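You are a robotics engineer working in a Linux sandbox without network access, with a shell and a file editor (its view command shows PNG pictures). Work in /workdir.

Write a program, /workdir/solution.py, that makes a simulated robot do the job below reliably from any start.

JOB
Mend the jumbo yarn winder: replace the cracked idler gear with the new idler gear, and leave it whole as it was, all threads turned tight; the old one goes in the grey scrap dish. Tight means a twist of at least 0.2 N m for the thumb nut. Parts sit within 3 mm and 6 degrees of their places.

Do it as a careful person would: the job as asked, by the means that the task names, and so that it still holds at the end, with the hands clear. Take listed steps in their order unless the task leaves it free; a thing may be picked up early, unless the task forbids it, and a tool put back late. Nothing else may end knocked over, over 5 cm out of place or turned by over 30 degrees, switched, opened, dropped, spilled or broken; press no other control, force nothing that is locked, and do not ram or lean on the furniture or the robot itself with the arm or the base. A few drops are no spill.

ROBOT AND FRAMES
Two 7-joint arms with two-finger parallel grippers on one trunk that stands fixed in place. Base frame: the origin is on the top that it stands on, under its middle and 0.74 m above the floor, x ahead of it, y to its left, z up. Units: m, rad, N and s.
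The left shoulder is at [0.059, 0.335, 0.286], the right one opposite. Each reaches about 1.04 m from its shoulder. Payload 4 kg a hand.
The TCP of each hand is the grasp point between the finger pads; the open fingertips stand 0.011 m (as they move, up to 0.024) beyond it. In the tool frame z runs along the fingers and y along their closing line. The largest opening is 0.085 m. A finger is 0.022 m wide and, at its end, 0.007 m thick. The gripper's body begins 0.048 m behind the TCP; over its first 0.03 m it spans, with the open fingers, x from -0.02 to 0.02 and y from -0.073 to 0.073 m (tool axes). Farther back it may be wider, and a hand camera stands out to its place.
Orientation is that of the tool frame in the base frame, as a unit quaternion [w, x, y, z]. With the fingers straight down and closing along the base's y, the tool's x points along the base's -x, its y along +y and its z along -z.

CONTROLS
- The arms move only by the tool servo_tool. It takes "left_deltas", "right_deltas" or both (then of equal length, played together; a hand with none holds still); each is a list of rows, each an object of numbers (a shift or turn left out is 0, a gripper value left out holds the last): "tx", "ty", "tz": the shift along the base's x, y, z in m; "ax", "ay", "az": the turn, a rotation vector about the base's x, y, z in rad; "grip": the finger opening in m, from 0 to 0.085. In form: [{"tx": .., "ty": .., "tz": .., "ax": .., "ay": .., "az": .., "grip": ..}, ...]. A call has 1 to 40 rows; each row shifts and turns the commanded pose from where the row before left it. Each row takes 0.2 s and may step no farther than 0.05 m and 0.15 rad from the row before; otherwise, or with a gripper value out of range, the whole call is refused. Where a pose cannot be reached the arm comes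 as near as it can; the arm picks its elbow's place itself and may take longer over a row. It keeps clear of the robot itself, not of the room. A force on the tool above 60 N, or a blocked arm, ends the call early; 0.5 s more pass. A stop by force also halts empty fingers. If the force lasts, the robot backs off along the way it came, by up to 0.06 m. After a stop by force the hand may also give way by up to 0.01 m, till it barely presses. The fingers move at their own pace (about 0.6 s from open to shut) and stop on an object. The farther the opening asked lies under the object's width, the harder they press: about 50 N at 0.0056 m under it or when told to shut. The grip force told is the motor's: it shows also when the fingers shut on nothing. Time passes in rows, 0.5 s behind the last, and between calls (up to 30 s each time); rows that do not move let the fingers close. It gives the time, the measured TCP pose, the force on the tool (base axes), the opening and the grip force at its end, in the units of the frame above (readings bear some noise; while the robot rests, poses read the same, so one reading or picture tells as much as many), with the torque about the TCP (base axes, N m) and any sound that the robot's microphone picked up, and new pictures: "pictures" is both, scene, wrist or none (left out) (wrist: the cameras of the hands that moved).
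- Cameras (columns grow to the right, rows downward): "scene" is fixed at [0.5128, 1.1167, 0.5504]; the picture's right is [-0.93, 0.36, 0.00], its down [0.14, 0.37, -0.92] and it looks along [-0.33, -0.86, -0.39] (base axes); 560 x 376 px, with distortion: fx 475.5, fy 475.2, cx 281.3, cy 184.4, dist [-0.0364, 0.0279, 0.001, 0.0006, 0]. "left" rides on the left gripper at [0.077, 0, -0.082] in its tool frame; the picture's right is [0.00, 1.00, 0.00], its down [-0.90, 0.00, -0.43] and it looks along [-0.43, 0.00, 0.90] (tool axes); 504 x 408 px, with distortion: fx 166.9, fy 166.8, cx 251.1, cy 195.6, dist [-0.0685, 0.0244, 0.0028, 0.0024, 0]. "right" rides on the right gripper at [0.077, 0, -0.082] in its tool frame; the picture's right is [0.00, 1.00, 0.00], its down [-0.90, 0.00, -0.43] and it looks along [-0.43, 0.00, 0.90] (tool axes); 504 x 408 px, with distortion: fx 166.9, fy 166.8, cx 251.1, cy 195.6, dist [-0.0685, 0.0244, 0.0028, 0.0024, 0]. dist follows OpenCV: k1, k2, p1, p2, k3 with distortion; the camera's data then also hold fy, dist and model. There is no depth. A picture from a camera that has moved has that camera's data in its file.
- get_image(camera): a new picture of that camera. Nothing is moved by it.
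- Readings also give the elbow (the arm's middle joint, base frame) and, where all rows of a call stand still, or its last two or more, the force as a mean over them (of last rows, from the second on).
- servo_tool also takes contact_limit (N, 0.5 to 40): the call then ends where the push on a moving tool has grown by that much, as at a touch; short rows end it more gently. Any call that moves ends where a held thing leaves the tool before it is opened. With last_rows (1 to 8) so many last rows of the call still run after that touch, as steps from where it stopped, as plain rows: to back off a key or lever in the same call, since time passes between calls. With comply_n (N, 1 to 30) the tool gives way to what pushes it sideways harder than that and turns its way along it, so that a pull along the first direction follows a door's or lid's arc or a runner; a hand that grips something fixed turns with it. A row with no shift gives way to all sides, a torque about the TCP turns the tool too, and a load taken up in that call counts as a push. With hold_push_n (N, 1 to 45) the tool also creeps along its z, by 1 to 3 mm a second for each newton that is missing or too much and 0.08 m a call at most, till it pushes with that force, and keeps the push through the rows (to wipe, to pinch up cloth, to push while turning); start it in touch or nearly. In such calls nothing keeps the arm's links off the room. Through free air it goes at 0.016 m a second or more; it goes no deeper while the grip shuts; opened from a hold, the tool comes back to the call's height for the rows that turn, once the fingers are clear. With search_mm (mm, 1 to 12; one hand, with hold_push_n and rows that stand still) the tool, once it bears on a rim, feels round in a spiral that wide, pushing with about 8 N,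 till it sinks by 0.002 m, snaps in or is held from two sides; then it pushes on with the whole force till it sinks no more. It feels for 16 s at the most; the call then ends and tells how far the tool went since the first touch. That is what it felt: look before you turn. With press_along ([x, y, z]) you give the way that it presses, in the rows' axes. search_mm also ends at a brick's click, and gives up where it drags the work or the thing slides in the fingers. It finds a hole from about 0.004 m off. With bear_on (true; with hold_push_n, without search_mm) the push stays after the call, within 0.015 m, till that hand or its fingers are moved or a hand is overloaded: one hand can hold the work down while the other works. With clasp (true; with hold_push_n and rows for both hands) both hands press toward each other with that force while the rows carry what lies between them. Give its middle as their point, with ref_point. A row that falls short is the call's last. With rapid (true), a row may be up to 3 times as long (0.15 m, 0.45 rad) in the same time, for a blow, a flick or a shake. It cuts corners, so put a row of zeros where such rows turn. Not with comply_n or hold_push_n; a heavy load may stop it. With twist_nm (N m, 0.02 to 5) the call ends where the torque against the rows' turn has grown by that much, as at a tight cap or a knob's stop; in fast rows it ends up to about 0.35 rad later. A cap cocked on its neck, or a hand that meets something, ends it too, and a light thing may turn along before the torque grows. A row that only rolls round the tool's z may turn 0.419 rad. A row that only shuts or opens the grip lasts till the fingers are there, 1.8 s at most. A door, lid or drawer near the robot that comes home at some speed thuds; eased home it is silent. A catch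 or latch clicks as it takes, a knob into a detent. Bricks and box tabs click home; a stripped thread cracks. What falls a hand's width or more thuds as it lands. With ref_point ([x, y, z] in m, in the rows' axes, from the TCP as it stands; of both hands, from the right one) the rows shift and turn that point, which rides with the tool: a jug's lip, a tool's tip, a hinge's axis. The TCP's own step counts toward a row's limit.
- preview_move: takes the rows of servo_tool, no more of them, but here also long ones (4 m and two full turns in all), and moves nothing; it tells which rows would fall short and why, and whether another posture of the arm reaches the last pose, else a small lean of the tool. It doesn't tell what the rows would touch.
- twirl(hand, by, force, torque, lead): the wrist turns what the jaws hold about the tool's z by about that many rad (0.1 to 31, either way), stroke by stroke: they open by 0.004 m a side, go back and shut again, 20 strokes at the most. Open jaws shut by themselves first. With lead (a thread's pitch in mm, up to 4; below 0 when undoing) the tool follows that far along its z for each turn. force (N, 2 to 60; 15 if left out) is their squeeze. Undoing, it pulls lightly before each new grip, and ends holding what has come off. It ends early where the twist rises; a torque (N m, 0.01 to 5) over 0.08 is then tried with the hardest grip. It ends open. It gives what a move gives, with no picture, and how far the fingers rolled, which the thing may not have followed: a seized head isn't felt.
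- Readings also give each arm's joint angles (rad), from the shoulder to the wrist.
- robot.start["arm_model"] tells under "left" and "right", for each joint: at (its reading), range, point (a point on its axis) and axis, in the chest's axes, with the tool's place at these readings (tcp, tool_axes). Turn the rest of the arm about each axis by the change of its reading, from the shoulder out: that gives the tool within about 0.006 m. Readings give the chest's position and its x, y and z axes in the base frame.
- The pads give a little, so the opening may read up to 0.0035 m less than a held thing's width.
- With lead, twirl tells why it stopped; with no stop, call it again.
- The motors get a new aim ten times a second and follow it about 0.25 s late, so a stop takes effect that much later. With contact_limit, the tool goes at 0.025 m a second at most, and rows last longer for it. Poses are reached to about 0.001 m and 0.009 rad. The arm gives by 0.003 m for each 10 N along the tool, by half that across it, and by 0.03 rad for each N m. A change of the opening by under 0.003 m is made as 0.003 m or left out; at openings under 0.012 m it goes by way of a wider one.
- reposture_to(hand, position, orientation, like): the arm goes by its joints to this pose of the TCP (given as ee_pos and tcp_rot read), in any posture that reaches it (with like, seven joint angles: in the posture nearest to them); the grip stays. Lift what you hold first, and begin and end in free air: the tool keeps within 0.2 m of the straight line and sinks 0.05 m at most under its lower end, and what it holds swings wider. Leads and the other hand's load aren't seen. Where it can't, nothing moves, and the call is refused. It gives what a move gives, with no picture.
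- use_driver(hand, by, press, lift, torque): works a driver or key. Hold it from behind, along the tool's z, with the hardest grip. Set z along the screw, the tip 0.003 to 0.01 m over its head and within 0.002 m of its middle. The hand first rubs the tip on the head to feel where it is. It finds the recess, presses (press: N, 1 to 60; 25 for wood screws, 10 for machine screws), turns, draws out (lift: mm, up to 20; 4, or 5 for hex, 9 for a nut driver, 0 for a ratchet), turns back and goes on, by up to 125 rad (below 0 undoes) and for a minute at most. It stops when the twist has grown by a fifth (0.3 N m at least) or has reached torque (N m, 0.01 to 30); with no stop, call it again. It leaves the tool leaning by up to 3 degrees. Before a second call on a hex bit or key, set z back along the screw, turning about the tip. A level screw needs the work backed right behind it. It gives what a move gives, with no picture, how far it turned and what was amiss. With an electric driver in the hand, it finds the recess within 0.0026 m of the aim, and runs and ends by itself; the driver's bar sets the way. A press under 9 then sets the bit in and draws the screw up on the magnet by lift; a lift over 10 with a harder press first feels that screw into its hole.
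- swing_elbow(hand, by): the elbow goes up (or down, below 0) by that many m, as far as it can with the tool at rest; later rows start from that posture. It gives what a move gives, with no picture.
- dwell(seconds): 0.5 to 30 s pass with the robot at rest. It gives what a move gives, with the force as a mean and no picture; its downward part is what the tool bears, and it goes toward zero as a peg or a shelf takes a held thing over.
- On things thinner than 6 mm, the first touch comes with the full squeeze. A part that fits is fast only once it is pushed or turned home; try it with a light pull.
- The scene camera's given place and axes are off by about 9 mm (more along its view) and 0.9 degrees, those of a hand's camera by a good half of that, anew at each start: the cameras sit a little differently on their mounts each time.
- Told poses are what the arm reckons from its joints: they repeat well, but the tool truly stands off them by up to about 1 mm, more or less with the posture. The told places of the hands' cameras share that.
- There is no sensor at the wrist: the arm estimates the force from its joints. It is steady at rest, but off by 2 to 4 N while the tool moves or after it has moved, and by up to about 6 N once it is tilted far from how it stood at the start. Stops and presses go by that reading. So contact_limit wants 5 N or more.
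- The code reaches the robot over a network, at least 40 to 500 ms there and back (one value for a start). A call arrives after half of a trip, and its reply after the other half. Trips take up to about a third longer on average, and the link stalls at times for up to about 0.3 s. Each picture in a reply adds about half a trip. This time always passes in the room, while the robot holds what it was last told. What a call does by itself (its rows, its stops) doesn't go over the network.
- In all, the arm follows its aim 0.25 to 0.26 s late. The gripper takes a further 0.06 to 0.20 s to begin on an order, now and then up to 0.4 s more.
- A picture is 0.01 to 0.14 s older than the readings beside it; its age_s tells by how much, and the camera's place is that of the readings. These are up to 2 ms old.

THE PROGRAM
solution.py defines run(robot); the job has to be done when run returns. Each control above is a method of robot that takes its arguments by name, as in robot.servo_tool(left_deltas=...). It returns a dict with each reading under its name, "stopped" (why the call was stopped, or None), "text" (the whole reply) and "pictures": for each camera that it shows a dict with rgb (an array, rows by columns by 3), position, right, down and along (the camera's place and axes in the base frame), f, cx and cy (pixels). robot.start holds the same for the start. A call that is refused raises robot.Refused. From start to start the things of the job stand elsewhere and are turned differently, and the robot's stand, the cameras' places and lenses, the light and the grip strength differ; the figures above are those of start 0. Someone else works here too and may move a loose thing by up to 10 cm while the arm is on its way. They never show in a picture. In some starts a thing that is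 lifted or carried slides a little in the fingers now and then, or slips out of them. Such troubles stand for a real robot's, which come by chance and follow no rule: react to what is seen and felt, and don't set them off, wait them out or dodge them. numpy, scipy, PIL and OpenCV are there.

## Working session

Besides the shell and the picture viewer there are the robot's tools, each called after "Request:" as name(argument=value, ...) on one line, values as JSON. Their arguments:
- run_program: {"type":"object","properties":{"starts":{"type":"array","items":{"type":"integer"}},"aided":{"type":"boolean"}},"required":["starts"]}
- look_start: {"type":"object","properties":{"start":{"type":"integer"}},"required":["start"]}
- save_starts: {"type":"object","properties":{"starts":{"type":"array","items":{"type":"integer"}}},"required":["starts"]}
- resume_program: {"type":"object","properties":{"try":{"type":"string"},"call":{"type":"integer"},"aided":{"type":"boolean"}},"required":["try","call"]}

Start 0 reads:
time: 0.0
left_ee_pos: [0.3556, 0.4589, 0.3829]
left_tcp_rot: [0.0, 0.0, 1.0, 0.0]
left_ft_force: [0.0, 0.0, 0.0]
left_wrist_torque: [0.0, 0.0, 0.0]
left_gripper_width: 0.0851
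left_grip_force: 0.0
left_joint angles: [-0.225, 0.016, 0.194, 1.6, -0.003, 1.525, -2.723]
left_elbow: [0.066, 0.3369, 0.7068]
right_ee_pos: [0.4576, 0.0435, 0.3871]
right_tcp_rot: [0.0, -0.001, 1.0, 0.0]
right_ft_force: [-0.1, -0.1, -0.1]
right_wrist_torque: [0.01, -0.02, 0.0]
right_gripper_width: 0.0851
right_grip_force: 0.1
right_joint angles: [0.761, 0.6, 0.024, 0.768, -0.014, 1.775, 2.398]
right_elbow: [0.2359, -0.17, 0.633]
chest position: [-0.0001, 0.0001, 0.2858]
chest axes: [[1.0, 0.0004, 0.0], [-0.0004, 1.0, 0.0], [0.0, 0.0, 1.0]]
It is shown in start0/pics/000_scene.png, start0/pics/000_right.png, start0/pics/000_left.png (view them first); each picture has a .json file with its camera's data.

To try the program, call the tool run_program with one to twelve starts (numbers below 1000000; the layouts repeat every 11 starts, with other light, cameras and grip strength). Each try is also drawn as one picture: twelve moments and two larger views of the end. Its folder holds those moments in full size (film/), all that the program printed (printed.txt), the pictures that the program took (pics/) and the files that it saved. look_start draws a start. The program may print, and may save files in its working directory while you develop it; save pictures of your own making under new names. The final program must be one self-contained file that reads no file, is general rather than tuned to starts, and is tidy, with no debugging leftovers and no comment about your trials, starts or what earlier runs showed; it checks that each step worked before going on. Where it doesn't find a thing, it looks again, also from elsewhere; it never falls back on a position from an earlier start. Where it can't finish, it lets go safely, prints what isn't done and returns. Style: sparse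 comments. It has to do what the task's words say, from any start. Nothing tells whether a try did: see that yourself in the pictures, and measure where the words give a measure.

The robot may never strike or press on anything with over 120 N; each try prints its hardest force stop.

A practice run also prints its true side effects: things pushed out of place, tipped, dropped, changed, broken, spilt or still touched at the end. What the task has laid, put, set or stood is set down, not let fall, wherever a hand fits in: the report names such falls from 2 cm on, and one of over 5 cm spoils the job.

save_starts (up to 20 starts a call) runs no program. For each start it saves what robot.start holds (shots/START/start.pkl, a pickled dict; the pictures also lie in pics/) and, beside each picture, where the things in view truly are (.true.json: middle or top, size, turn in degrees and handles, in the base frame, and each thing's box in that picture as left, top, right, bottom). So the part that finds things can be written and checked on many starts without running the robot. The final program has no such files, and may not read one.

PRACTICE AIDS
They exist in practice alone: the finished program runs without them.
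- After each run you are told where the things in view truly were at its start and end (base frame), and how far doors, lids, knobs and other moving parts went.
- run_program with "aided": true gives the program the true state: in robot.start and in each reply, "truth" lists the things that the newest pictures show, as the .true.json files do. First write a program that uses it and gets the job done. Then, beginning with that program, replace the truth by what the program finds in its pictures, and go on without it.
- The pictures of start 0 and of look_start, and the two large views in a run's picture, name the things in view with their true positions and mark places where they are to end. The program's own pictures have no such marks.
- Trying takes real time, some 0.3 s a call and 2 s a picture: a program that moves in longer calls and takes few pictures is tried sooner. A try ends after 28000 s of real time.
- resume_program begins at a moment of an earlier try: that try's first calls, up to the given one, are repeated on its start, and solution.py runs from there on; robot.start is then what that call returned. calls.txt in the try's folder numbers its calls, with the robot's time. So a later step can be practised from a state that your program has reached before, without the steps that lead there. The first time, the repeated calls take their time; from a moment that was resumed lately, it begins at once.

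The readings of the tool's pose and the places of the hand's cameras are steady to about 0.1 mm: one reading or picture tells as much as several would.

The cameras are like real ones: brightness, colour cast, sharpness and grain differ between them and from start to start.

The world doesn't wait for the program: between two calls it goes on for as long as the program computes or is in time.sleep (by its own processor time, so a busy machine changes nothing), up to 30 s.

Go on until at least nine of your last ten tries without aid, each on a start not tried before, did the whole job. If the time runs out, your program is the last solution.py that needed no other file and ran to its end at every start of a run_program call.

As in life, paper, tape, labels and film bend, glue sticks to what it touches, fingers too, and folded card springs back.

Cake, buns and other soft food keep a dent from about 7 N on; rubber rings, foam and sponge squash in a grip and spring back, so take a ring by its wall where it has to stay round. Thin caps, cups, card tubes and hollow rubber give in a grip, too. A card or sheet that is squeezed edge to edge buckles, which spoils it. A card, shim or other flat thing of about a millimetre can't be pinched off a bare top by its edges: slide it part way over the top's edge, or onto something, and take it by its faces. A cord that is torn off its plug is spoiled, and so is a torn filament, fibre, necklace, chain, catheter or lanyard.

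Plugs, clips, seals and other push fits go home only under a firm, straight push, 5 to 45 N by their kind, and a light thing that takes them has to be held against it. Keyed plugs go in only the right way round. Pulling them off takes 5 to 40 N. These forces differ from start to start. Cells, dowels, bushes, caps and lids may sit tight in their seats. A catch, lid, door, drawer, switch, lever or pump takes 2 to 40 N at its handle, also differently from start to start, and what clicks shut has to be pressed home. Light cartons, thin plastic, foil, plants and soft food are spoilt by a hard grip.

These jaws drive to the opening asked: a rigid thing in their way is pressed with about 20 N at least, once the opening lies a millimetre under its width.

```bash
cd /workdir; ls -laR . | head -50; for f in start0/pics/*.json; do echo $f; cat $f; echo; done; nproc; free -g; python3 -c "import cv2,scipy,numpy,sys;print(cv2.__version__,scipy.__version__,numpy.__version__,sys.version)"
```

```text
.:
total 16
drwxr-xr-x  4 agent agent 4096 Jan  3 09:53 .
drwxr-xr-x 22 root  root  4096 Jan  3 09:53 ..
drwxr-xr-x  2 agent agent 4096 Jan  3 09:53 pics
drwxr-xr-x  3 agent agent 4096 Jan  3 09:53 start0

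./pics:
total 8
drwxr-xr-x 2 agent agent 4096 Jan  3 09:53 .
drwxr-xr-x 4 agent agent 4096 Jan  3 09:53 ..

./start0:
total 12
drwxr-xr-x 3 agent agent 4096 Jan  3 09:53 .
drwxr-xr-x 4 agent agent 4096 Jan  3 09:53 ..
drwxr-xr-x 2 agent agent 4096 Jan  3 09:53 pics

./start0/pics:
total 896
drwxr-xr-x 2 agent agent   4096 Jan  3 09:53 .
drwxr-xr-x 3 agent agent   4096 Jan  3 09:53 ..
-rw-r--r-- 1 agent agent    274 Jan  1  1970 000_left.json
-rw-r--r-- 1 agent agent 269878 Jan  1  1970 000_left.png
-rw-r--r-- 1 agent agent    274 Jan  1  1970 000_right.json
-rw-r--r-- 1 agent agent 290667 Jan  1  1970 000_right.png
-rw-r--r-- 1 agent agent    272 Jan  1  1970 000_scene.json
-rw-r--r-- 1 agent agent 331867 Jan  1  1970 000_scene.png
start0/pics/000_left.json
{"position": [0.2791, 0.4598, 0.4638], "right": [0.0006, 1.0, -0.001], "down": [0.9036, -0.0001, 0.4282], "along": [0.4282, -0.0011, -0.9036], "f": 166.9, "cx": 251.1, "cy": 195.6, "fy": 166.8, "dist": [-0.0685, 0.0244, 0.0028, 0.0024, 0], "model": "radial", "age_s": 0.025}
start0/pics/000_right.json
{"position": [0.3805, 0.0437, 0.4674], "right": [-0.0004, 1.0, -0.0012], "down": [0.9034, 0.0009, 0.4287], "along": [0.4287, -0.001, -0.9034], "f": 166.9, "cx": 251.1, "cy": 195.6, "fy": 166.8, "dist": [-0.0685, 0.0244, 0.0028, 0.0024, 0], "model": "radial", "age_s": 0.046}
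start0/pics/000_scene.json
{"position": [0.5128, 1.1167, 0.5504], "right": [-0.9324, 0.3613, 0.0], "down": [0.1426, 0.368, -0.9188], "along": [-0.332, -0.8568, -0.3946], "f": 475.5, "cx": 281.3, "cy": 184.4, "fy": 475.2, "dist": [-0.0364, 0.0279, 0.001, 0.0006, 0], "model": "radial", "age_s": 0.08}
2
               total        used        free      shared  buff/cache   available
Mem:               3           0           3           0           0           3
Swap:              0           0           0
4.12.0 1.16.1 2.3.5 3.13.15 (main, Aug  5 2026, 12:25:43) [GCC 15.3.0]
```

View /workdir/start0/pics/000_scene.png

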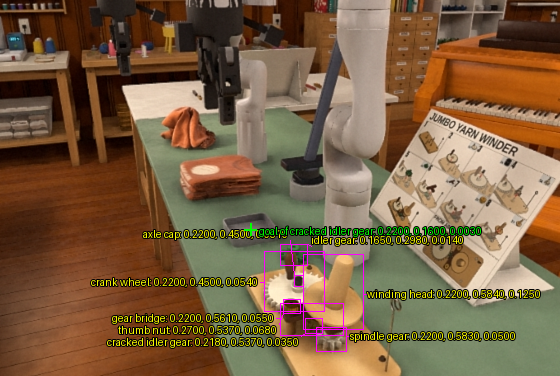

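View /workdir/start0/pics/000_right.png

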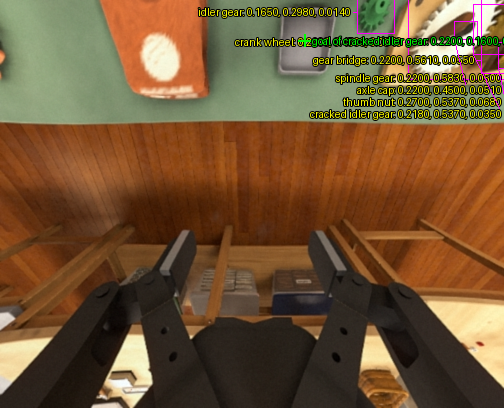

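View /workdir/start0/pics/000_left.png

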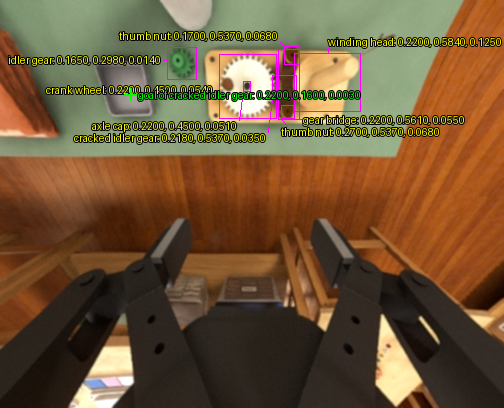

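Request:
save_starts(starts=[0,1,2,3,4,5,6,7,8,9,10])

```text
shots/0: start.pkl, pics/000_scene.true.json, pics/000_right.true.json, pics/000_left.true.json
shots/1: start.pkl, pics/000_scene.true.json, pics/000_right.true.json, pics/000_left.true.json
shots/2: start.pkl, pics/000_scene.true.json, pics/000_right.true.json, pics/000_left.true.json
shots/3: start.pkl, pics/000_scene.true.json, pics/000_right.true.json, pics/000_left.true.json
shots/4: start.pkl, pics/000_scene.true.json, pics/000_right.true.json, pics/000_left.true.json
shots/5: start.pkl, pics/000_scene.true.json, pics/000_right.true.json, pics/000_left.true.json
shots/6: start.pkl, pics/000_scene.true.json, pics/000_right.true.json, pics/000_left.true.json
shots/7: start.pkl, pics/000_scene.true.json, pics/000_right.true.json, pics/000_left.true.json
shots/8: start.pkl, pics/000_scene.true.json, pics/000_right.true.json, pics/000_left.true.json
shots/9: start.pkl, pics/000_scene.true.json, pics/000_right.true.json, pics/000_left.true.json
shots/10: start.pkl, pics/000_scene.true.json, pics/000_right.true.json, pics/000_left.true.json
```

```bash
cd /workdir; ls -R shots/0; cat shots/0/pics/000_scene.true.json; echo; cat shots/0/pics/000_left.true.json; python3 -c "
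import pickle
d=pickle.load(open('shots/0/start.pkl','rb'))
for k,v in d.items():
    if k=='pictures':
        for c,p in v.items(): print(c,{a:(b if a!='rgb' else b.shape) for a,b in p.items()})
    else: print(k,':',v)
"
```

```text
shots/0:
pics
start.pkl

shots/0/pics:
000_left.json
000_left.png
000_left.true.json
000_right.json
000_right.png
000_right.true.json
000_scene.json
000_scene.png
000_scene.true.json
{"time_s": 0.0, "things": [{"name": "crank wheel", "centre": [0.22, 0.45, 0.054], "size": [0.127, 0.126, 0.066], "yaw": 90.0, "tilt": 0, "foot_top_z": [0.021, 0.087], "box": [264, 251, 324, 311]}, {"name": "spindle gear", "centre": [0.22, 0.583, 0.05], "size": [0.047, 0.045, 0.058], "yaw": 108.0, "tilt": 0, "foot_top_z": [0.021, 0.079], "box": [316, 327, 346, 351]}, {"name": "idler gear", "centre": [0.165, 0.298, 0.014], "size": [0.058, 0.059, 0.028], "yaw": -140.0, "tilt": 0, "foot_top_z": [0.0, 0.028], "box": [280, 244, 307, 265]}, {"name": "gear bridge", "centre": [0.22, 0.561, 0.055], "size": [0.079, 0.128, 0.01], "yaw": 90.0, "tilt": 0, "foot_top_z": [0.05, 0.06], "box": [280, 303, 343, 335]}, {"name": "winding head", "centre": [0.22, 0.584, 0.125], "size": [0.092, 0.094, 0.123], "yaw": 108.0, "tilt": 0, "foot_top_z": [0.063, 0.186], "box": [303, 254, 363, 329]}, {"name": "axle cap", "centre": [0.22, 0.45, 0.051], "size": [0.016, 0.016, 0.015], "yaw": 90.0, "tilt": 0, "foot_top_z": [0.044, 0.059], "box": [294, 275, 303, 286]}, {"name": "thumb nut", "centre": [0.27, 0.537, 0.068], "size": [0.027, 0.027, 0.016], "yaw": 90.0, "tilt": 0, "foot_top_z": [0.06, 0.076], "box": [283, 299, 300, 313]}, {"name": "thumb nut", "centre": [0.17, 0.537, 0.068], "size": [0.027, 0.027, 0.016], "yaw": 90.0, "tilt": 0, "foot_top_z": [0.06, 0.076]}, {"name": "cracked idler gear",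 "centre": [0.218, 0.537, 0.035], "size": [0.058, 0.053, 0.028], "yaw": 90.0, "tilt": 0, "foot_top_z": [0.021, 0.049], "box": [305, 318, 322, 333]}, {"name": "grey scrap dish", "top": [0.22, 0.16, 0.003], "size": [0.1, 0.1], "yaw": 90.0}]}
{"time_s": 0.0, "things": [{"name": "crank wheel", "centre": [0.22, 0.45, 0.054], "size": [0.127, 0.126, 0.066], "yaw": 90.0, "tilt": 0, "foot_top_z": [0.021, 0.087], "box": [219, 54, 276, 118]}, {"name": "spindle gear", "centre": [0.22, 0.583, 0.05], "size": [0.047, 0.045, 0.058], "yaw": 108.0, "tilt": 0, "foot_top_z": [0.021, 0.079]}, {"name": "idler gear", "centre": [0.165, 0.298, 0.014], "size": [0.058, 0.059, 0.028], "yaw": -140.0, "tilt": 0, "foot_top_z": [0.0, 0.028], "box": [167, 47, 196, 79]}, {"name": "gear bridge", "centre": [0.22, 0.561, 0.055], "size": [0.079, 0.128, 0.01], "yaw": 90.0, "tilt": 0, "foot_top_z": [0.05, 0.06], "box": [278, 49, 299, 119]}, {"name": "winding head", "centre": [0.22, 0.584, 0.125], "size": [0.092, 0.094, 0.123], "yaw": 108.0, "tilt": 0, "foot_top_z": [0.063, 0.186], "box": [294, 53, 360, 111]}, {"name": "axle cap", "centre": [0.22, 0.45, 0.051], "size": [0.016, 0.016, 0.015], "yaw": 90.0, "tilt": 0, "foot_top_z": [0.044, 0.059], "box": [243, 81, 250, 91]}, {"name": "thumb nut", "centre": [0.27, 0.537, 0.068], "size": [0.027, 0.027, 0.016], "yaw": 90.0, "tilt": 0, "foot_top_z": [0.06, 0.076], "box": [281, 105, 294, 118]}, {"name": "thumb nut", "centre": [0.17, 0.537, 0.068], "size": [0.027, 0.027, 0.016], "yaw": 90.0, "tilt": 0, "foot_top_z": [0.06, 0.076], "box": [284, 46, 299, 64]}, {"name": "cracked idler gear", "centre": [0.218, 0.537, 0.035], "size": [0.058, 0.053, 0.028], "yaw": 90.0, "tilt": 0, "foot_top_z": [0.021, 0.049], "box": [272, 75, 296, 98]}, {"name": "grey scrap dish", "top": [0.22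, 0.16, 0.003], "size": [0.1, 0.1], "yaw": 90.0}]}stopped : None
text : time: 0.0
left_ee_pos: [0.3556, 0.4589, 0.3829]
left_tcp_rot: [0.0, 0.0, 1.0, 0.0]
left_ft_force: [0.0, 0.0, 0.0]
left_wrist_torque: [0.0, 0.0, 0.0]
left_gripper_width: 0.0851
left_grip_force: 0.0
left_joint angles: [-0.225, 0.016, 0.194, 1.6, -0.003, 1.525, -2.723]
left_elbow: [0.066, 0.3369, 0.7068]
right_ee_pos: [0.4576, 0.0435, 0.3871]
right_tcp_rot: [0.0, -0.001, 1.0, 0.0]
right_ft_force: [-0.1, -0.1, -0.1]
right_wrist_torque: [0.01, -0.02, 0.0]
right_gripper_width: 0.0851
right_grip_force: 0.1
right_joint angles: [0.761, 0.6, 0.024, 0.768, -0.014, 1.775, 2.398]
right_elbow: [0.2359, -0.17, 0.633]
chest position: [-0.0001, 0.0001, 0.2858]
chest axes: [[1.0, 0.0004, 0.0], [-0.0004, 1.0, 0.0], [0.0, 0.0, 1.0]]
time : 0.0
left_ee_pos : [0.3556, 0.4589, 0.3829]
left_tcp_rot : [0.0, 0.0, 1.0, 0.0]
left_ft_force : [0.0, 0.0, 0.0]
left_wrist_torque : [0.0, 0.0, 0.0]
left_gripper_width : 0.0851
left_grip_force : 0.0
left_joint angles : [-0.225, 0.016, 0.194, 1.6, -0.003, 1.525, -2.723]
left_elbow : [0.066, 0.3369, 0.7068]
right_ee_pos : [0.4576, 0.0435, 0.3871]
right_tcp_rot : [0.0, -0.001, 1.0, 0.0]
right_ft_force : [-0.1, -0.1, -0.1]
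right_wrist_torque : [0.01, -0.02, 0.0]
right_gripper_width : 0.0851
right_grip_force : 0.1
right_joint angles : [0.761, 0.6, 0.024, 0.768, -0.014, 1.775, 2.398]
right_elbow : [0.2359, -0.17, 0.633]
chest position : [-0.0001, 0.0001, 0.2858]
chest axes : [[1.0, 0.0004, 0.0], [-0.0004, 1.0, 0.0], [0.0, 0.0, 1.0]]
scene {'position': array([0.5128, 1.1167, 0.5504]), 'right': array([-0.9324,  0.3613,  0.    ]), 'down': array([ 0.1426,  0.368 , -0.9188]), 'along': array([-0.332 , -0.8568, -0.3946]), 'f': 475.5, 'cx': 281.3, 'cy': 184.4, 'fy': 475.2, 'dist': array([-0.0364,  0.0279,  0.001 ,  0.0006,  0.    ]), 'model': 'radial', 'age_s': 0.08, 'rgb': (376, 560, 3)}
right {'position': array([0.3805, 0.0437, 0.4674]), 'right': array([-4.0e-04,  1.0e+00, -1.2e-03]), 'down': array([9.034e-01, 9.000e-04, 4.287e-01]), 'along': array([ 0.4287, -0.001 , -0.9034]), 'f': 166.9, 'cx': 251.1, 'cy': 195.6, 'fy': 166.8, 'dist': array([-0.0685,  0.0244,  0.0028,  0.0024,  0.    ]), 'model': 'radial', 'age_s': 0.046, 'rgb': (408, 504, 3)}
left {'position': array([0.2791, 0.4598, 0.4638]), 'right': array([ 6.e-04,  1.e+00, -1.e-03]), 'down': array([ 9.036e-01, -1.000e-04,  4.282e-01]), 'along': array([ 0.4282, -0.0011, -0.9036]), 'f': 166.9, 'cx': 251.1, 'cy': 195.6, 'fy': 166.8, 'dist': array([-0.0685,  0.0244,  0.0028,  0.0024,  0.    ]), 'model': 'radial', 'age_s': 0.025, 'rgb': (408, 504, 3)}
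arm_model : {'left': {'at': [-0.22532, 0.01553, 0.19356, 1.60117, -0.00262, 1.52577, -2.72236], 'range': [[-3.05433, 3.05433], [-2.19911, 2.19911], [-3.05433, 3.05433], [0.03491, 2.53073], [-3.05433, 3.05433], [-2.04204, 2.04204], [-3.05433, 3.05433]], 'point': [[0.06, 0.33, -0.1283], [0.0588, 0.3352, 0.0], [0.0605, 0.3422, 0.2104], [0.0663, 0.3371, 0.4207], [0.2591, 0.416, 0.4112], [0.3558, 0.4589, 0.4064], [0.3558, 0.4587, 0.2389]], 'axis': [[0.0, 0.0, -1.0], [-0.2235, 0.9747, 0.0], [0.0151, 0.0035, 0.9999], [-0.4068, 0.9135, 0.003], [0.9125, 0.4065, -0.0455], [-0.4069, 0.9135, 0.0003], [-0.0005, 0.0001, -1.0]], 'slides': [False, False, False, False, False, False, False], 'tcp': [0.3557, 0.4588, 0.0969], 'tool_axes': [[-1.0, 0.0001, 0.0005], [0.0001, 1.0, 0.0001], [-0.0005, 0.0001, -1.0]]}, 'right': {'at': [0.76114, 0.59987, 0.02356, 0.76742, -0.01344, 1.77448, 2.39791], 'range': [[-3.05433, 3.05433], [-2.19911, 2.19911], [-3.05433, 3.05433], [0.03491, 2.53073], [-3.05433, 3.05433], [-2.04204, 2.04204], [-3.05433, 3.05433]], 'point': [[0.06, -0.33, -0.1283], [0.0637, -0.3339, 0.0], [0.1541, -0.2566, 0.1737], [0.2358, -0.17, 0.3473], [0.3816, -0.027, 0.3893], [0.4578, 0.0434, 0.4107], [0.4577, 0.0435, 0.2433]], 'axis': [[0.0, 0.0, 1.0], [-0.6897, 0.7241, 0.0], [-0.4088, -0.3894, -0.8254], [-0.6754, 0.7373, -0.0133], [-0.7203, -0.6635, -0.2022], [-0.6775, 0.7356, -0.0002], [-0.0001, 0.0002, 1.0]], 'slides': [False, False, False, False, False, False, False], 'tcp': [0.4577, 0.0435, 0.1012], 'tool_axes': [[-1.0, -0.0006, -0.0001], [-0.0006, 1.0, -0.0002], [0.0001, -0.0002, -1.0]]}}
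```

```bash
cd /workdir; python3 -c "
import json,pickle,cv2,numpy as np
ims=[]
for s in range(11):
    d=pickle.load(open(f'shots/{s}/start.pkl','rb'))
    print('--- start',s,d['left_ee_pos'],d['left_tcp_rot'],d['right_ee_pos'],d['right_tcp_rot'],d['chest position'],d['pictures']['scene']['position'], d['pictures']['left']['f'])
    seen={}
    for c in ['scene','left','right']:
        for t in json.load(open(f'shots/{s}/pics/000_{c}.true.json'))['things']:
            k=(t['name'],tuple(t.get('centre',t.get('top'))))
            seen[k]=t
    for k,t in seen.items(): print('   ',k,t['size'],t['yaw'],t.get('foot_top_z'))
    ims.append(d['pictures']['scene']['rgb'][:,:,::-1])
ims.append(ims[0]*0)
cv2.imwrite('/tmp/sc.png',np.vstack([np.hstack(ims[i*3:i*3+3]) for i in range(4)]))
cv2.imwrite('/tmp/s0.png',cv2.resize(ims[0][90:,220:],None,fx=4,fy=4,interpolation=cv2.INTER_CUBIC))
"
```

```text
--- start 0 [0.3556, 0.4589, 0.3829] [0.0, 0.0, 1.0, 0.0] [0.4576, 0.0435, 0.3871] [0.0, -0.001, 1.0, 0.0] [-0.0001, 0.0001, 0.2858] [0.5128 1.1167 0.5504] 166.9
    ('crank wheel', (0.22, 0.45, 0.054)) [0.127, 0.126, 0.066] 90.0 [0.021, 0.087]
    ('spindle gear', (0.22, 0.583, 0.05)) [0.047, 0.045, 0.058] 108.0 [0.021, 0.079]
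    ('idler gear', (0.165, 0.298, 0.014)) [0.058, 0.059, 0.028] -140.0 [0.0, 0.028]
    ('gear bridge', (0.22, 0.561, 0.055)) [0.079, 0.128, 0.01] 90.0 [0.05, 0.06]
    ('winding head', (0.22, 0.584, 0.125)) [0.092, 0.094, 0.123] 108.0 [0.063, 0.186]
    ('axle cap', (0.22, 0.45, 0.051)) [0.016, 0.016, 0.015] 90.0 [0.044, 0.059]
    ('thumb nut', (0.27, 0.537, 0.068)) [0.027, 0.027, 0.016] 90.0 [0.06, 0.076]
    ('thumb nut', (0.17, 0.537, 0.068)) [0.027, 0.027, 0.016] 90.0 [0.06, 0.076]
    ('cracked idler gear', (0.218, 0.537, 0.035)) [0.058, 0.053, 0.028] 90.0 [0.021, 0.049]
    ('grey scrap dish', (0.22, 0.16, 0.003)) [0.1, 0.1] 90.0 None
--- start 1 [0.4577, -0.0473, 0.4219] [0.0, 0.0, 1.0, 0.001] [0.2893, -0.3575, 0.4658] [0.0, -0.001, 1.0, 0.0] [0.0, 0.0, 0.2858] [ 0.5075 -1.0635  0.5564] 166.9
    ('crank wheel', (0.198, -0.368, 0.054)) [0.127, 0.126, 0.066] -45.0 [0.021, 0.087]
    ('spindle gear', (0.292, -0.462, 0.05)) [0.047, 0.045, 0.058] -27.0 [0.021, 0.079]
    ('idler gear', (0.43, -0.353, 0.014)) [0.058, 0.059, 0.028] 147.0 [0.0, 0.028]
    ('gear bridge', (0.277, -0.446, 0.055)) [0.079, 0.128, 0.01] -45.0 [0.05, 0.06]
    ('winding head', (0.293, -0.462, 0.125)) [0.092, 0.094, 0.123] -27.0 [0.063, 0.186]
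    ('axle cap', (0.198, -0.368, 0.051)) [0.016, 0.016, 0.015] -45.0 [0.044, 0.059]
    ('thumb nut', (0.224, -0.464, 0.068)) [0.027, 0.027, 0.016] -45.0 [0.06, 0.076]
    ('thumb nut', (0.295, -0.393, 0.068)) [0.027, 0.027, 0.016] -45.0 [0.06, 0.076]
    ('cracked idler gear', (0.261, -0.428, 0.035)) [0.058, 0.053, 0.028] -45.0 [0.021, 0.049]
    ('grey scrap dish', (0.11, -0.169, 0.003)) [0.1, 0.1] 128.0 None
    ('winder leaflet', (0.379, 0.018, 0.133)) [0.42, 0.193, 0.265] -38.0 [0.0, 0.265]
--- start 2 [0.1689, 0.6626, 0.4006] [0.0, 0.0, 1.0, 0.0] [0.4595, 0.0089, 0.3739] [0.0, 0.0, 1.0, 0.0] [-0.0001, -0.0, 0.2859] [0.332  1.1497 0.5455] 166.9
    ('crank wheel', (0.22, 0.45, 0.054)) [0.127, 0.126, 0.066] 90.0 [0.021, 0.087]
    ('spindle gear', (0.22, 0.583, 0.05)) [0.047, 0.045, 0.058] 108.0 [0.021, 0.079]
    ('idler gear', (0.332, 0.287, 0.014)) [0.058, 0.059, 0.028] -119.0 [0.0, 0.028]
    ('gear bridge', (0.22, 0.561, 0.055)) [0.079, 0.128, 0.01] 90.0 [0.05, 0.06]
    ('winding head', (0.22, 0.584, 0.125)) [0.092, 0.094, 0.123] 108.0 [0.063, 0.186]
    ('axle cap', (0.22, 0.45, 0.051)) [0.016, 0.016, 0.015] 90.0 [0.044, 0.059]
    ('thumb nut', (0.27, 0.537, 0.068)) [0.027, 0.027, 0.016] 90.0 [0.06, 0.076]
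    ('thumb nut', (0.17, 0.537, 0.068)) [0.027, 0.027, 0.016] 90.0 [0.06, 0.076]
    ('cracked idler gear', (0.218, 0.537, 0.035)) [0.058, 0.053, 0.028] 90.0 [0.021, 0.049]
    ('grey scrap dish', (0.202, 0.264, 0.003)) [0.1, 0.1] 173.0 None
    ('folded orange t-shirt', (0.204, -0.143, 0.052)) [0.189, 0.229, 0.021] 90.0 [0.039, 0.064]
--- start 3 [0.4161, 0.3485, 0.3912] [0.0, 0.0, 1.0, 0.0] [0.3659, -0.0858, 0.3889] [0.0, 0.0, 1.0, 0.0] [0.0002, 0.0002, 0.2859] [ 0.8304 -0.6908  0.4264] 166.9
    ('crank wheel', (0.47, 0.1, 0.054)) [0.127, 0.126, 0.066] 90.0 [0.021, 0.087]
    ('spindle gear', (0.47, 0.233, 0.05)) [0.047, 0.045, 0.058] 108.0 [0.021, 0.079]
    ('idler gear', (0.353, -0.029, 0.014)) [0.058, 0.059, 0.028] 66.0 [0.0, 0.028]
    ('gear bridge', (0.47, 0.211, 0.055)) [0.079, 0.128, 0.01] 90.0 [0.05, 0.06]
    ('winding head', (0.47, 0.234, 0.125)) [0.092, 0.094, 0.123] 108.0 [0.063, 0.186]
    ('axle cap', (0.47, 0.1, 0.051)) [0.016, 0.016, 0.015] 90.0 [0.044, 0.059]
    ('thumb nut', (0.52, 0.187, 0.068)) [0.027, 0.027, 0.016] 90.0 [0.06, 0.076]
    ('thumb nut', (0.42, 0.187, 0.068)) [0.027, 0.027, 0.016] 90.0 [0.06, 0.076]
    ('cracked idler gear', (0.468, 0.187, 0.035)) [0.058, 0.053, 0.028] 90.0 [0.021, 0.049]
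    ('grey scrap dish', (0.47, -0.19, 0.003)) [0.1, 0.1] 90.0 None
    ('winder leaflet', (0.159, -0.019, 0.133)) [0.42, 0.193, 0.265] 90.0 [0.0, 0.265]
    ('grey scrap dish', (0.47, -0.19, 0.011)) [0.11, 0.11, 0.022] 90.0 [0.0, 0.022]
--- start 4 [0.3426, 0.4218, 0.4532] [0.0, -0.002, 1.0, -0.002] [0.3713, 0.0586, 0.3988] [0.0, 0.0, 1.0, 0.001] [-0.0001, -0.0, 0.2858] [0.4884 1.2015 0.4774] 166.9
    ('crank wheel', (0.22, 0.45, 0.054)) [0.127, 0.126, 0.066] 90.0 [0.021, 0.087]
    ('spindle gear', (0.22, 0.583, 0.05)) [0.047, 0.045, 0.058] 108.0 [0.021, 0.079]
    ('idler gear', (0.352, 0.373, 0.014)) [0.058, 0.059, 0.028] 50.0 [0.0, 0.028]
    ('gear bridge', (0.22, 0.561, 0.055)) [0.079, 0.128, 0.01] 90.0 [0.05, 0.06]
    ('winding head', (0.22, 0.584, 0.125)) [0.092, 0.094, 0.123] 108.0 [0.063, 0.186]
    ('axle cap', (0.22, 0.45, 0.051)) [0.016, 0.016, 0.015] 90.0 [0.044, 0.059]
    ('thumb nut', (0.27, 0.537, 0.068)) [0.027, 0.027, 0.016] 90.0 [0.06, 0.076]
    ('thumb nut', (0.17, 0.537, 0.068)) [0.027, 0.027, 0.016] 90.0 [0.06, 0.076]
    ('cracked idler gear', (0.218, 0.537, 0.035)) [0.058, 0.053, 0.028] 90.0 [0.021, 0.049]
    ('grey scrap dish', (0.274, 0.214, 0.003)) [0.1, 0.1] -145.0 None
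    ('folded orange t-shirt', (0.204, -0.143, 0.052)) [0.189, 0.229, 0.021] 90.0 [0.039, 0.064]
    ('grey scrap dish', (0.274, 0.214, 0.011)) [0.11, 0.11, 0.022] -145.0 [0.0, 0.022]
--- start 5 [0.4604, 0.2886, 0.3756] [0.0, 0.001, 1.0, 0.001] [0.3602, -0.1086, 0.4217] [0.0, 0.001, 1.0, 0.0] [0.0, -0.0001, 0.2857] [ 1.0461 -0.4861  0.5437] 166.9
    ('crank wheel', (0.47, 0.1, 0.054)) [0.127, 0.126, 0.066] 90.0 [0.021, 0.087]
    ('spindle gear', (0.47, 0.233, 0.05)) [0.047, 0.045, 0.058] 108.0 [0.021, 0.079]
    ('idler gear', (0.422, -0.06, 0.014)) [0.058, 0.059, 0.028] 81.0 [0.0, 0.028]
    ('gear bridge', (0.47, 0.211, 0.055)) [0.079, 0.128, 0.01] 90.0 [0.05, 0.06]
    ('winding head', (0.47, 0.234, 0.125)) [0.092, 0.094, 0.123] 108.0 [0.063, 0.186]
    ('axle cap', (0.47, 0.1, 0.051)) [0.016, 0.016, 0.015] 90.0 [0.044, 0.059]
    ('thumb nut', (0.52, 0.187, 0.068)) [0.027, 0.027, 0.016] 90.0 [0.06, 0.076]
    ('thumb nut', (0.42, 0.187, 0.068)) [0.027, 0.027, 0.016] 90.0 [0.06, 0.076]
    ('cracked idler gear', (0.468, 0.187, 0.035)) [0.058, 0.053, 0.028] 90.0 [0.021, 0.049]
    ('grey scrap dish', (0.47, -0.19, 0.003)) [0.1, 0.1] 90.0 None
    ('winder leaflet', (0.199, -0.017, 0.133)) [0.42, 0.193, 0.265] 102.0 [0.0, 0.265]
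    ('grey scrap dish', (0.47, -0.19, 0.011)) [0.11, 0.11, 0.022] 90.0 [0.0, 0.022]
--- start 6 [0.3097, 0.4462, 0.4494] [0.0, -0.001, 1.0, 0.0] [0.4598, 0.0041, 0.3894] [0.0, 0.0, 1.0, 0.0] [0.0, 0.0002, 0.2859] [0.6288 1.4476 0.586 ] 166.9
    ('crank wheel', (0.22, 0.45, 0.054)) [0.127, 0.126, 0.066] 90.0 [0.021, 0.087]
    ('spindle gear', (0.22, 0.583, 0.05)) [0.047, 0.045, 0.058] 108.0 [0.021, 0.079]
    ('idler gear', (0.307, 0.287, 0.014)) [0.058, 0.059, 0.028] 43.0 [0.0, 0.028]
    ('gear bridge', (0.22, 0.561, 0.055)) [0.079, 0.128, 0.01] 90.0 [0.05, 0.06]
    ('winding head', (0.22, 0.584, 0.125)) [0.092, 0.094, 0.123] 108.0 [0.063, 0.186]
    ('axle cap', (0.22, 0.45, 0.051)) [0.016, 0.016, 0.015] 90.0 [0.044, 0.059]
    ('thumb nut', (0.27, 0.537, 0.068)) [0.027, 0.027, 0.016] 90.0 [0.06, 0.076]
    ('thumb nut', (0.17, 0.537, 0.068)) [0.027, 0.027, 0.016] 90.0 [0.06, 0.076]
    ('cracked idler gear', (0.218, 0.537, 0.035)) [0.058, 0.053, 0.028] 90.0 [0.021, 0.049]
    ('grey scrap dish', (0.172, 0.227, 0.003)) [0.1, 0.1] -93.0 None
    ('folded orange t-shirt', (0.204, -0.143, 0.052)) [0.189, 0.229, 0.021] 90.0 [0.039, 0.064]
--- start 7 [0.3132, 0.2086, 0.4142] [-0.001, -0.001, 1.0, -0.001] [0.3628, -0.1014, 0.4368] [-0.001, 0.0, 1.0, 0.001] [0.0, -0.0, 0.2859] [ 1.3363 -0.6899  0.594 ] 166.9
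    ('crank wheel', (0.47, 0.1, 0.054)) [0.127, 0.126, 0.066] 90.0 [0.021, 0.087]
    ('spindle gear', (0.47, 0.233, 0.05)) [0.047, 0.045, 0.058] 108.0 [0.021, 0.079]
    ('idler gear', (0.493, -0.069, 0.014)) [0.058, 0.059, 0.028] 147.0 [0.0, 0.028]
    ('gear bridge', (0.47, 0.211, 0.055)) [0.079, 0.128, 0.01] 90.0 [0.05, 0.06]
    ('winding head', (0.47, 0.234, 0.125)) [0.092, 0.094, 0.123] 108.0 [0.063, 0.186]
    ('axle cap', (0.47, 0.1, 0.051)) [0.016, 0.016, 0.015] 90.0 [0.044, 0.059]
    ('thumb nut', (0.52, 0.187, 0.068)) [0.027, 0.027, 0.016] 90.0 [0.06, 0.076]
    ('thumb nut', (0.42, 0.187, 0.068)) [0.027, 0.027, 0.016] 90.0 [0.06, 0.076]
    ('cracked idler gear', (0.468, 0.187, 0.035)) [0.058, 0.053, 0.028] 90.0 [0.021, 0.049]
    ('grey scrap dish', (0.47, -0.19, 0.003)) [0.1, 0.1] 90.0 None
    ('winder leaflet', (0.187, 0.025, 0.133)) [0.42, 0.193, 0.265] 98.0 [0.0, 0.265]
--- start 8 [0.1674, 0.6629, 0.4094] [0.0, -0.002, 1.0, 0.0] [0.46, 0.0072, 0.3911] [0.0, 0.0, 1.0, 0.0] [-0.0, 0.0, 0.286] [ 0.8596 -0.6607  0.5347] 166.9
    ('crank wheel', (0.22, 0.45, 0.054)) [0.127, 0.126, 0.066] 90.0 [0.021, 0.087]
    ('idler gear', (0.166, 0.276, 0.014)) [0.058, 0.059, 0.028] -75.0 [0.0, 0.028]
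    ('gear bridge', (0.22, 0.561, 0.055)) [0.079, 0.128, 0.01] 90.0 [0.05, 0.06]
    ('winding head', (0.22, 0.584, 0.125)) [0.092, 0.094, 0.123] 108.0 [0.063, 0.186]
    ('axle cap', (0.22, 0.45, 0.051)) [0.016, 0.016, 0.015] 90.0 [0.044, 0.059]
    ('thumb nut', (0.27, 0.537, 0.068)) [0.027, 0.027, 0.016] 90.0 [0.06, 0.076]
    ('thumb nut', (0.17, 0.537, 0.068)) [0.027, 0.027, 0.016] 90.0 [0.06, 0.076]
    ('cracked idler gear', (0.218, 0.537, 0.035)) [0.058, 0.053, 0.028] 90.0 [0.021, 0.049]
    ('grey scrap dish', (0.22, 0.16, 0.003)) [0.1, 0.1] 90.0 None
    ('folded orange t-shirt', (0.204, -0.143, 0.052)) [0.189, 0.229, 0.021] 90.0 [0.039, 0.064]
--- start 9 [0.1737, 0.658, 0.4087] [0.0, 0.0, 1.0, 0.0] [0.3687, 0.0731, 0.3825] [0.0, 0.0, 1.0, 0.0] [-0.0001, 0.0, 0.2858] [0.4075 1.165  0.4975] 166.9
    ('crank wheel', (0.22, 0.45, 0.054)) [0.127, 0.126, 0.066] 90.0 [0.021, 0.087]
    ('spindle gear', (0.22, 0.583, 0.05)) [0.047, 0.045, 0.058] 108.0 [0.021, 0.079]
    ('idler gear', (0.291, 0.29, 0.014)) [0.058, 0.059, 0.028] -136.0 [0.0, 0.028]
    ('gear bridge', (0.22, 0.561, 0.055)) [0.079, 0.128, 0.01] 90.0 [0.05, 0.06]
    ('winding head', (0.22, 0.584, 0.125)) [0.092, 0.094, 0.123] 108.0 [0.063, 0.186]
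    ('axle cap', (0.22, 0.45, 0.051)) [0.016, 0.016, 0.015] 90.0 [0.044, 0.059]
    ('thumb nut', (0.27, 0.537, 0.068)) [0.027, 0.027, 0.016] 90.0 [0.06, 0.076]
    ('thumb nut', (0.17, 0.537, 0.068)) [0.027, 0.027, 0.016] 90.0 [0.06, 0.076]
    ('cracked idler gear', (0.218, 0.537, 0.035)) [0.058, 0.053, 0.028] 90.0 [0.021, 0.049]
    ('grey scrap dish', (0.22, 0.16, 0.003)) [0.1, 0.1] 90.0 None
    ('grey scrap dish', (0.22, 0.16, 0.011)) [0.11, 0.11, 0.022] 90.0 [0.0, 0.022]
    ('folded orange t-shirt', (0.204, -0.143, 0.052)) [0.189, 0.229, 0.021] 90.0 [0.039, 0.064]
    ('folded orange t-shirt', (0.202, -0.15, 0.031)) [0.189, 0.229, 0.021] 91.0 [0.018, 0.043]
--- start 10 [0.3942, 0.2371, 0.3666] [0.001, 0.0, 1.0, -0.001] [0.4569, -0.0535, 0.3771] [0.0, 0.0, 1.0, 0.0] [-0.0, 0.0, 0.2859] [ 0.73   -0.7285  0.5109] 166.9
    ('crank wheel', (0.47, 0.1, 0.054)) [0.127, 0.126, 0.066] 90.0 [0.021, 0.087]
    ('spindle gear', (0.47, 0.233, 0.05)) [0.047, 0.045, 0.058] 108.0 [0.021, 0.079]
    ('idler gear', (0.363, -0.069, 0.014)) [0.058, 0.059, 0.028] -135.0 [0.0, 0.028]
    ('gear bridge', (0.47, 0.211, 0.055)) [0.079, 0.128, 0.01] 90.0 [0.05, 0.06]
    ('winding head', (0.47, 0.234, 0.125)) [0.092, 0.094, 0.123] 108.0 [0.063, 0.186]
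    ('axle cap', (0.47, 0.1, 0.051)) [0.016, 0.016, 0.015] 90.0 [0.044, 0.059]
    ('thumb nut', (0.52, 0.187, 0.068)) [0.027, 0.027, 0.016] 90.0 [0.06, 0.076]
    ('thumb nut', (0.42, 0.187, 0.068)) [0.027, 0.027, 0.016] 90.0 [0.06, 0.076]
    ('cracked idler gear', (0.468, 0.187, 0.035)) [0.058, 0.053, 0.028] 90.0 [0.021, 0.049]
    ('grey scrap dish', (0.47, -0.19, 0.003)) [0.1, 0.1] 90.0 None
    ('grey scrap dish', (0.47, -0.19, 0.011)) [0.11, 0.11, 0.022] 90.0 [0.0, 0.022]
    ('winder leaflet', (0.177, -0.051, 0.133)) [0.42, 0.193, 0.265] 85.0 [0.0, 0.265]
```

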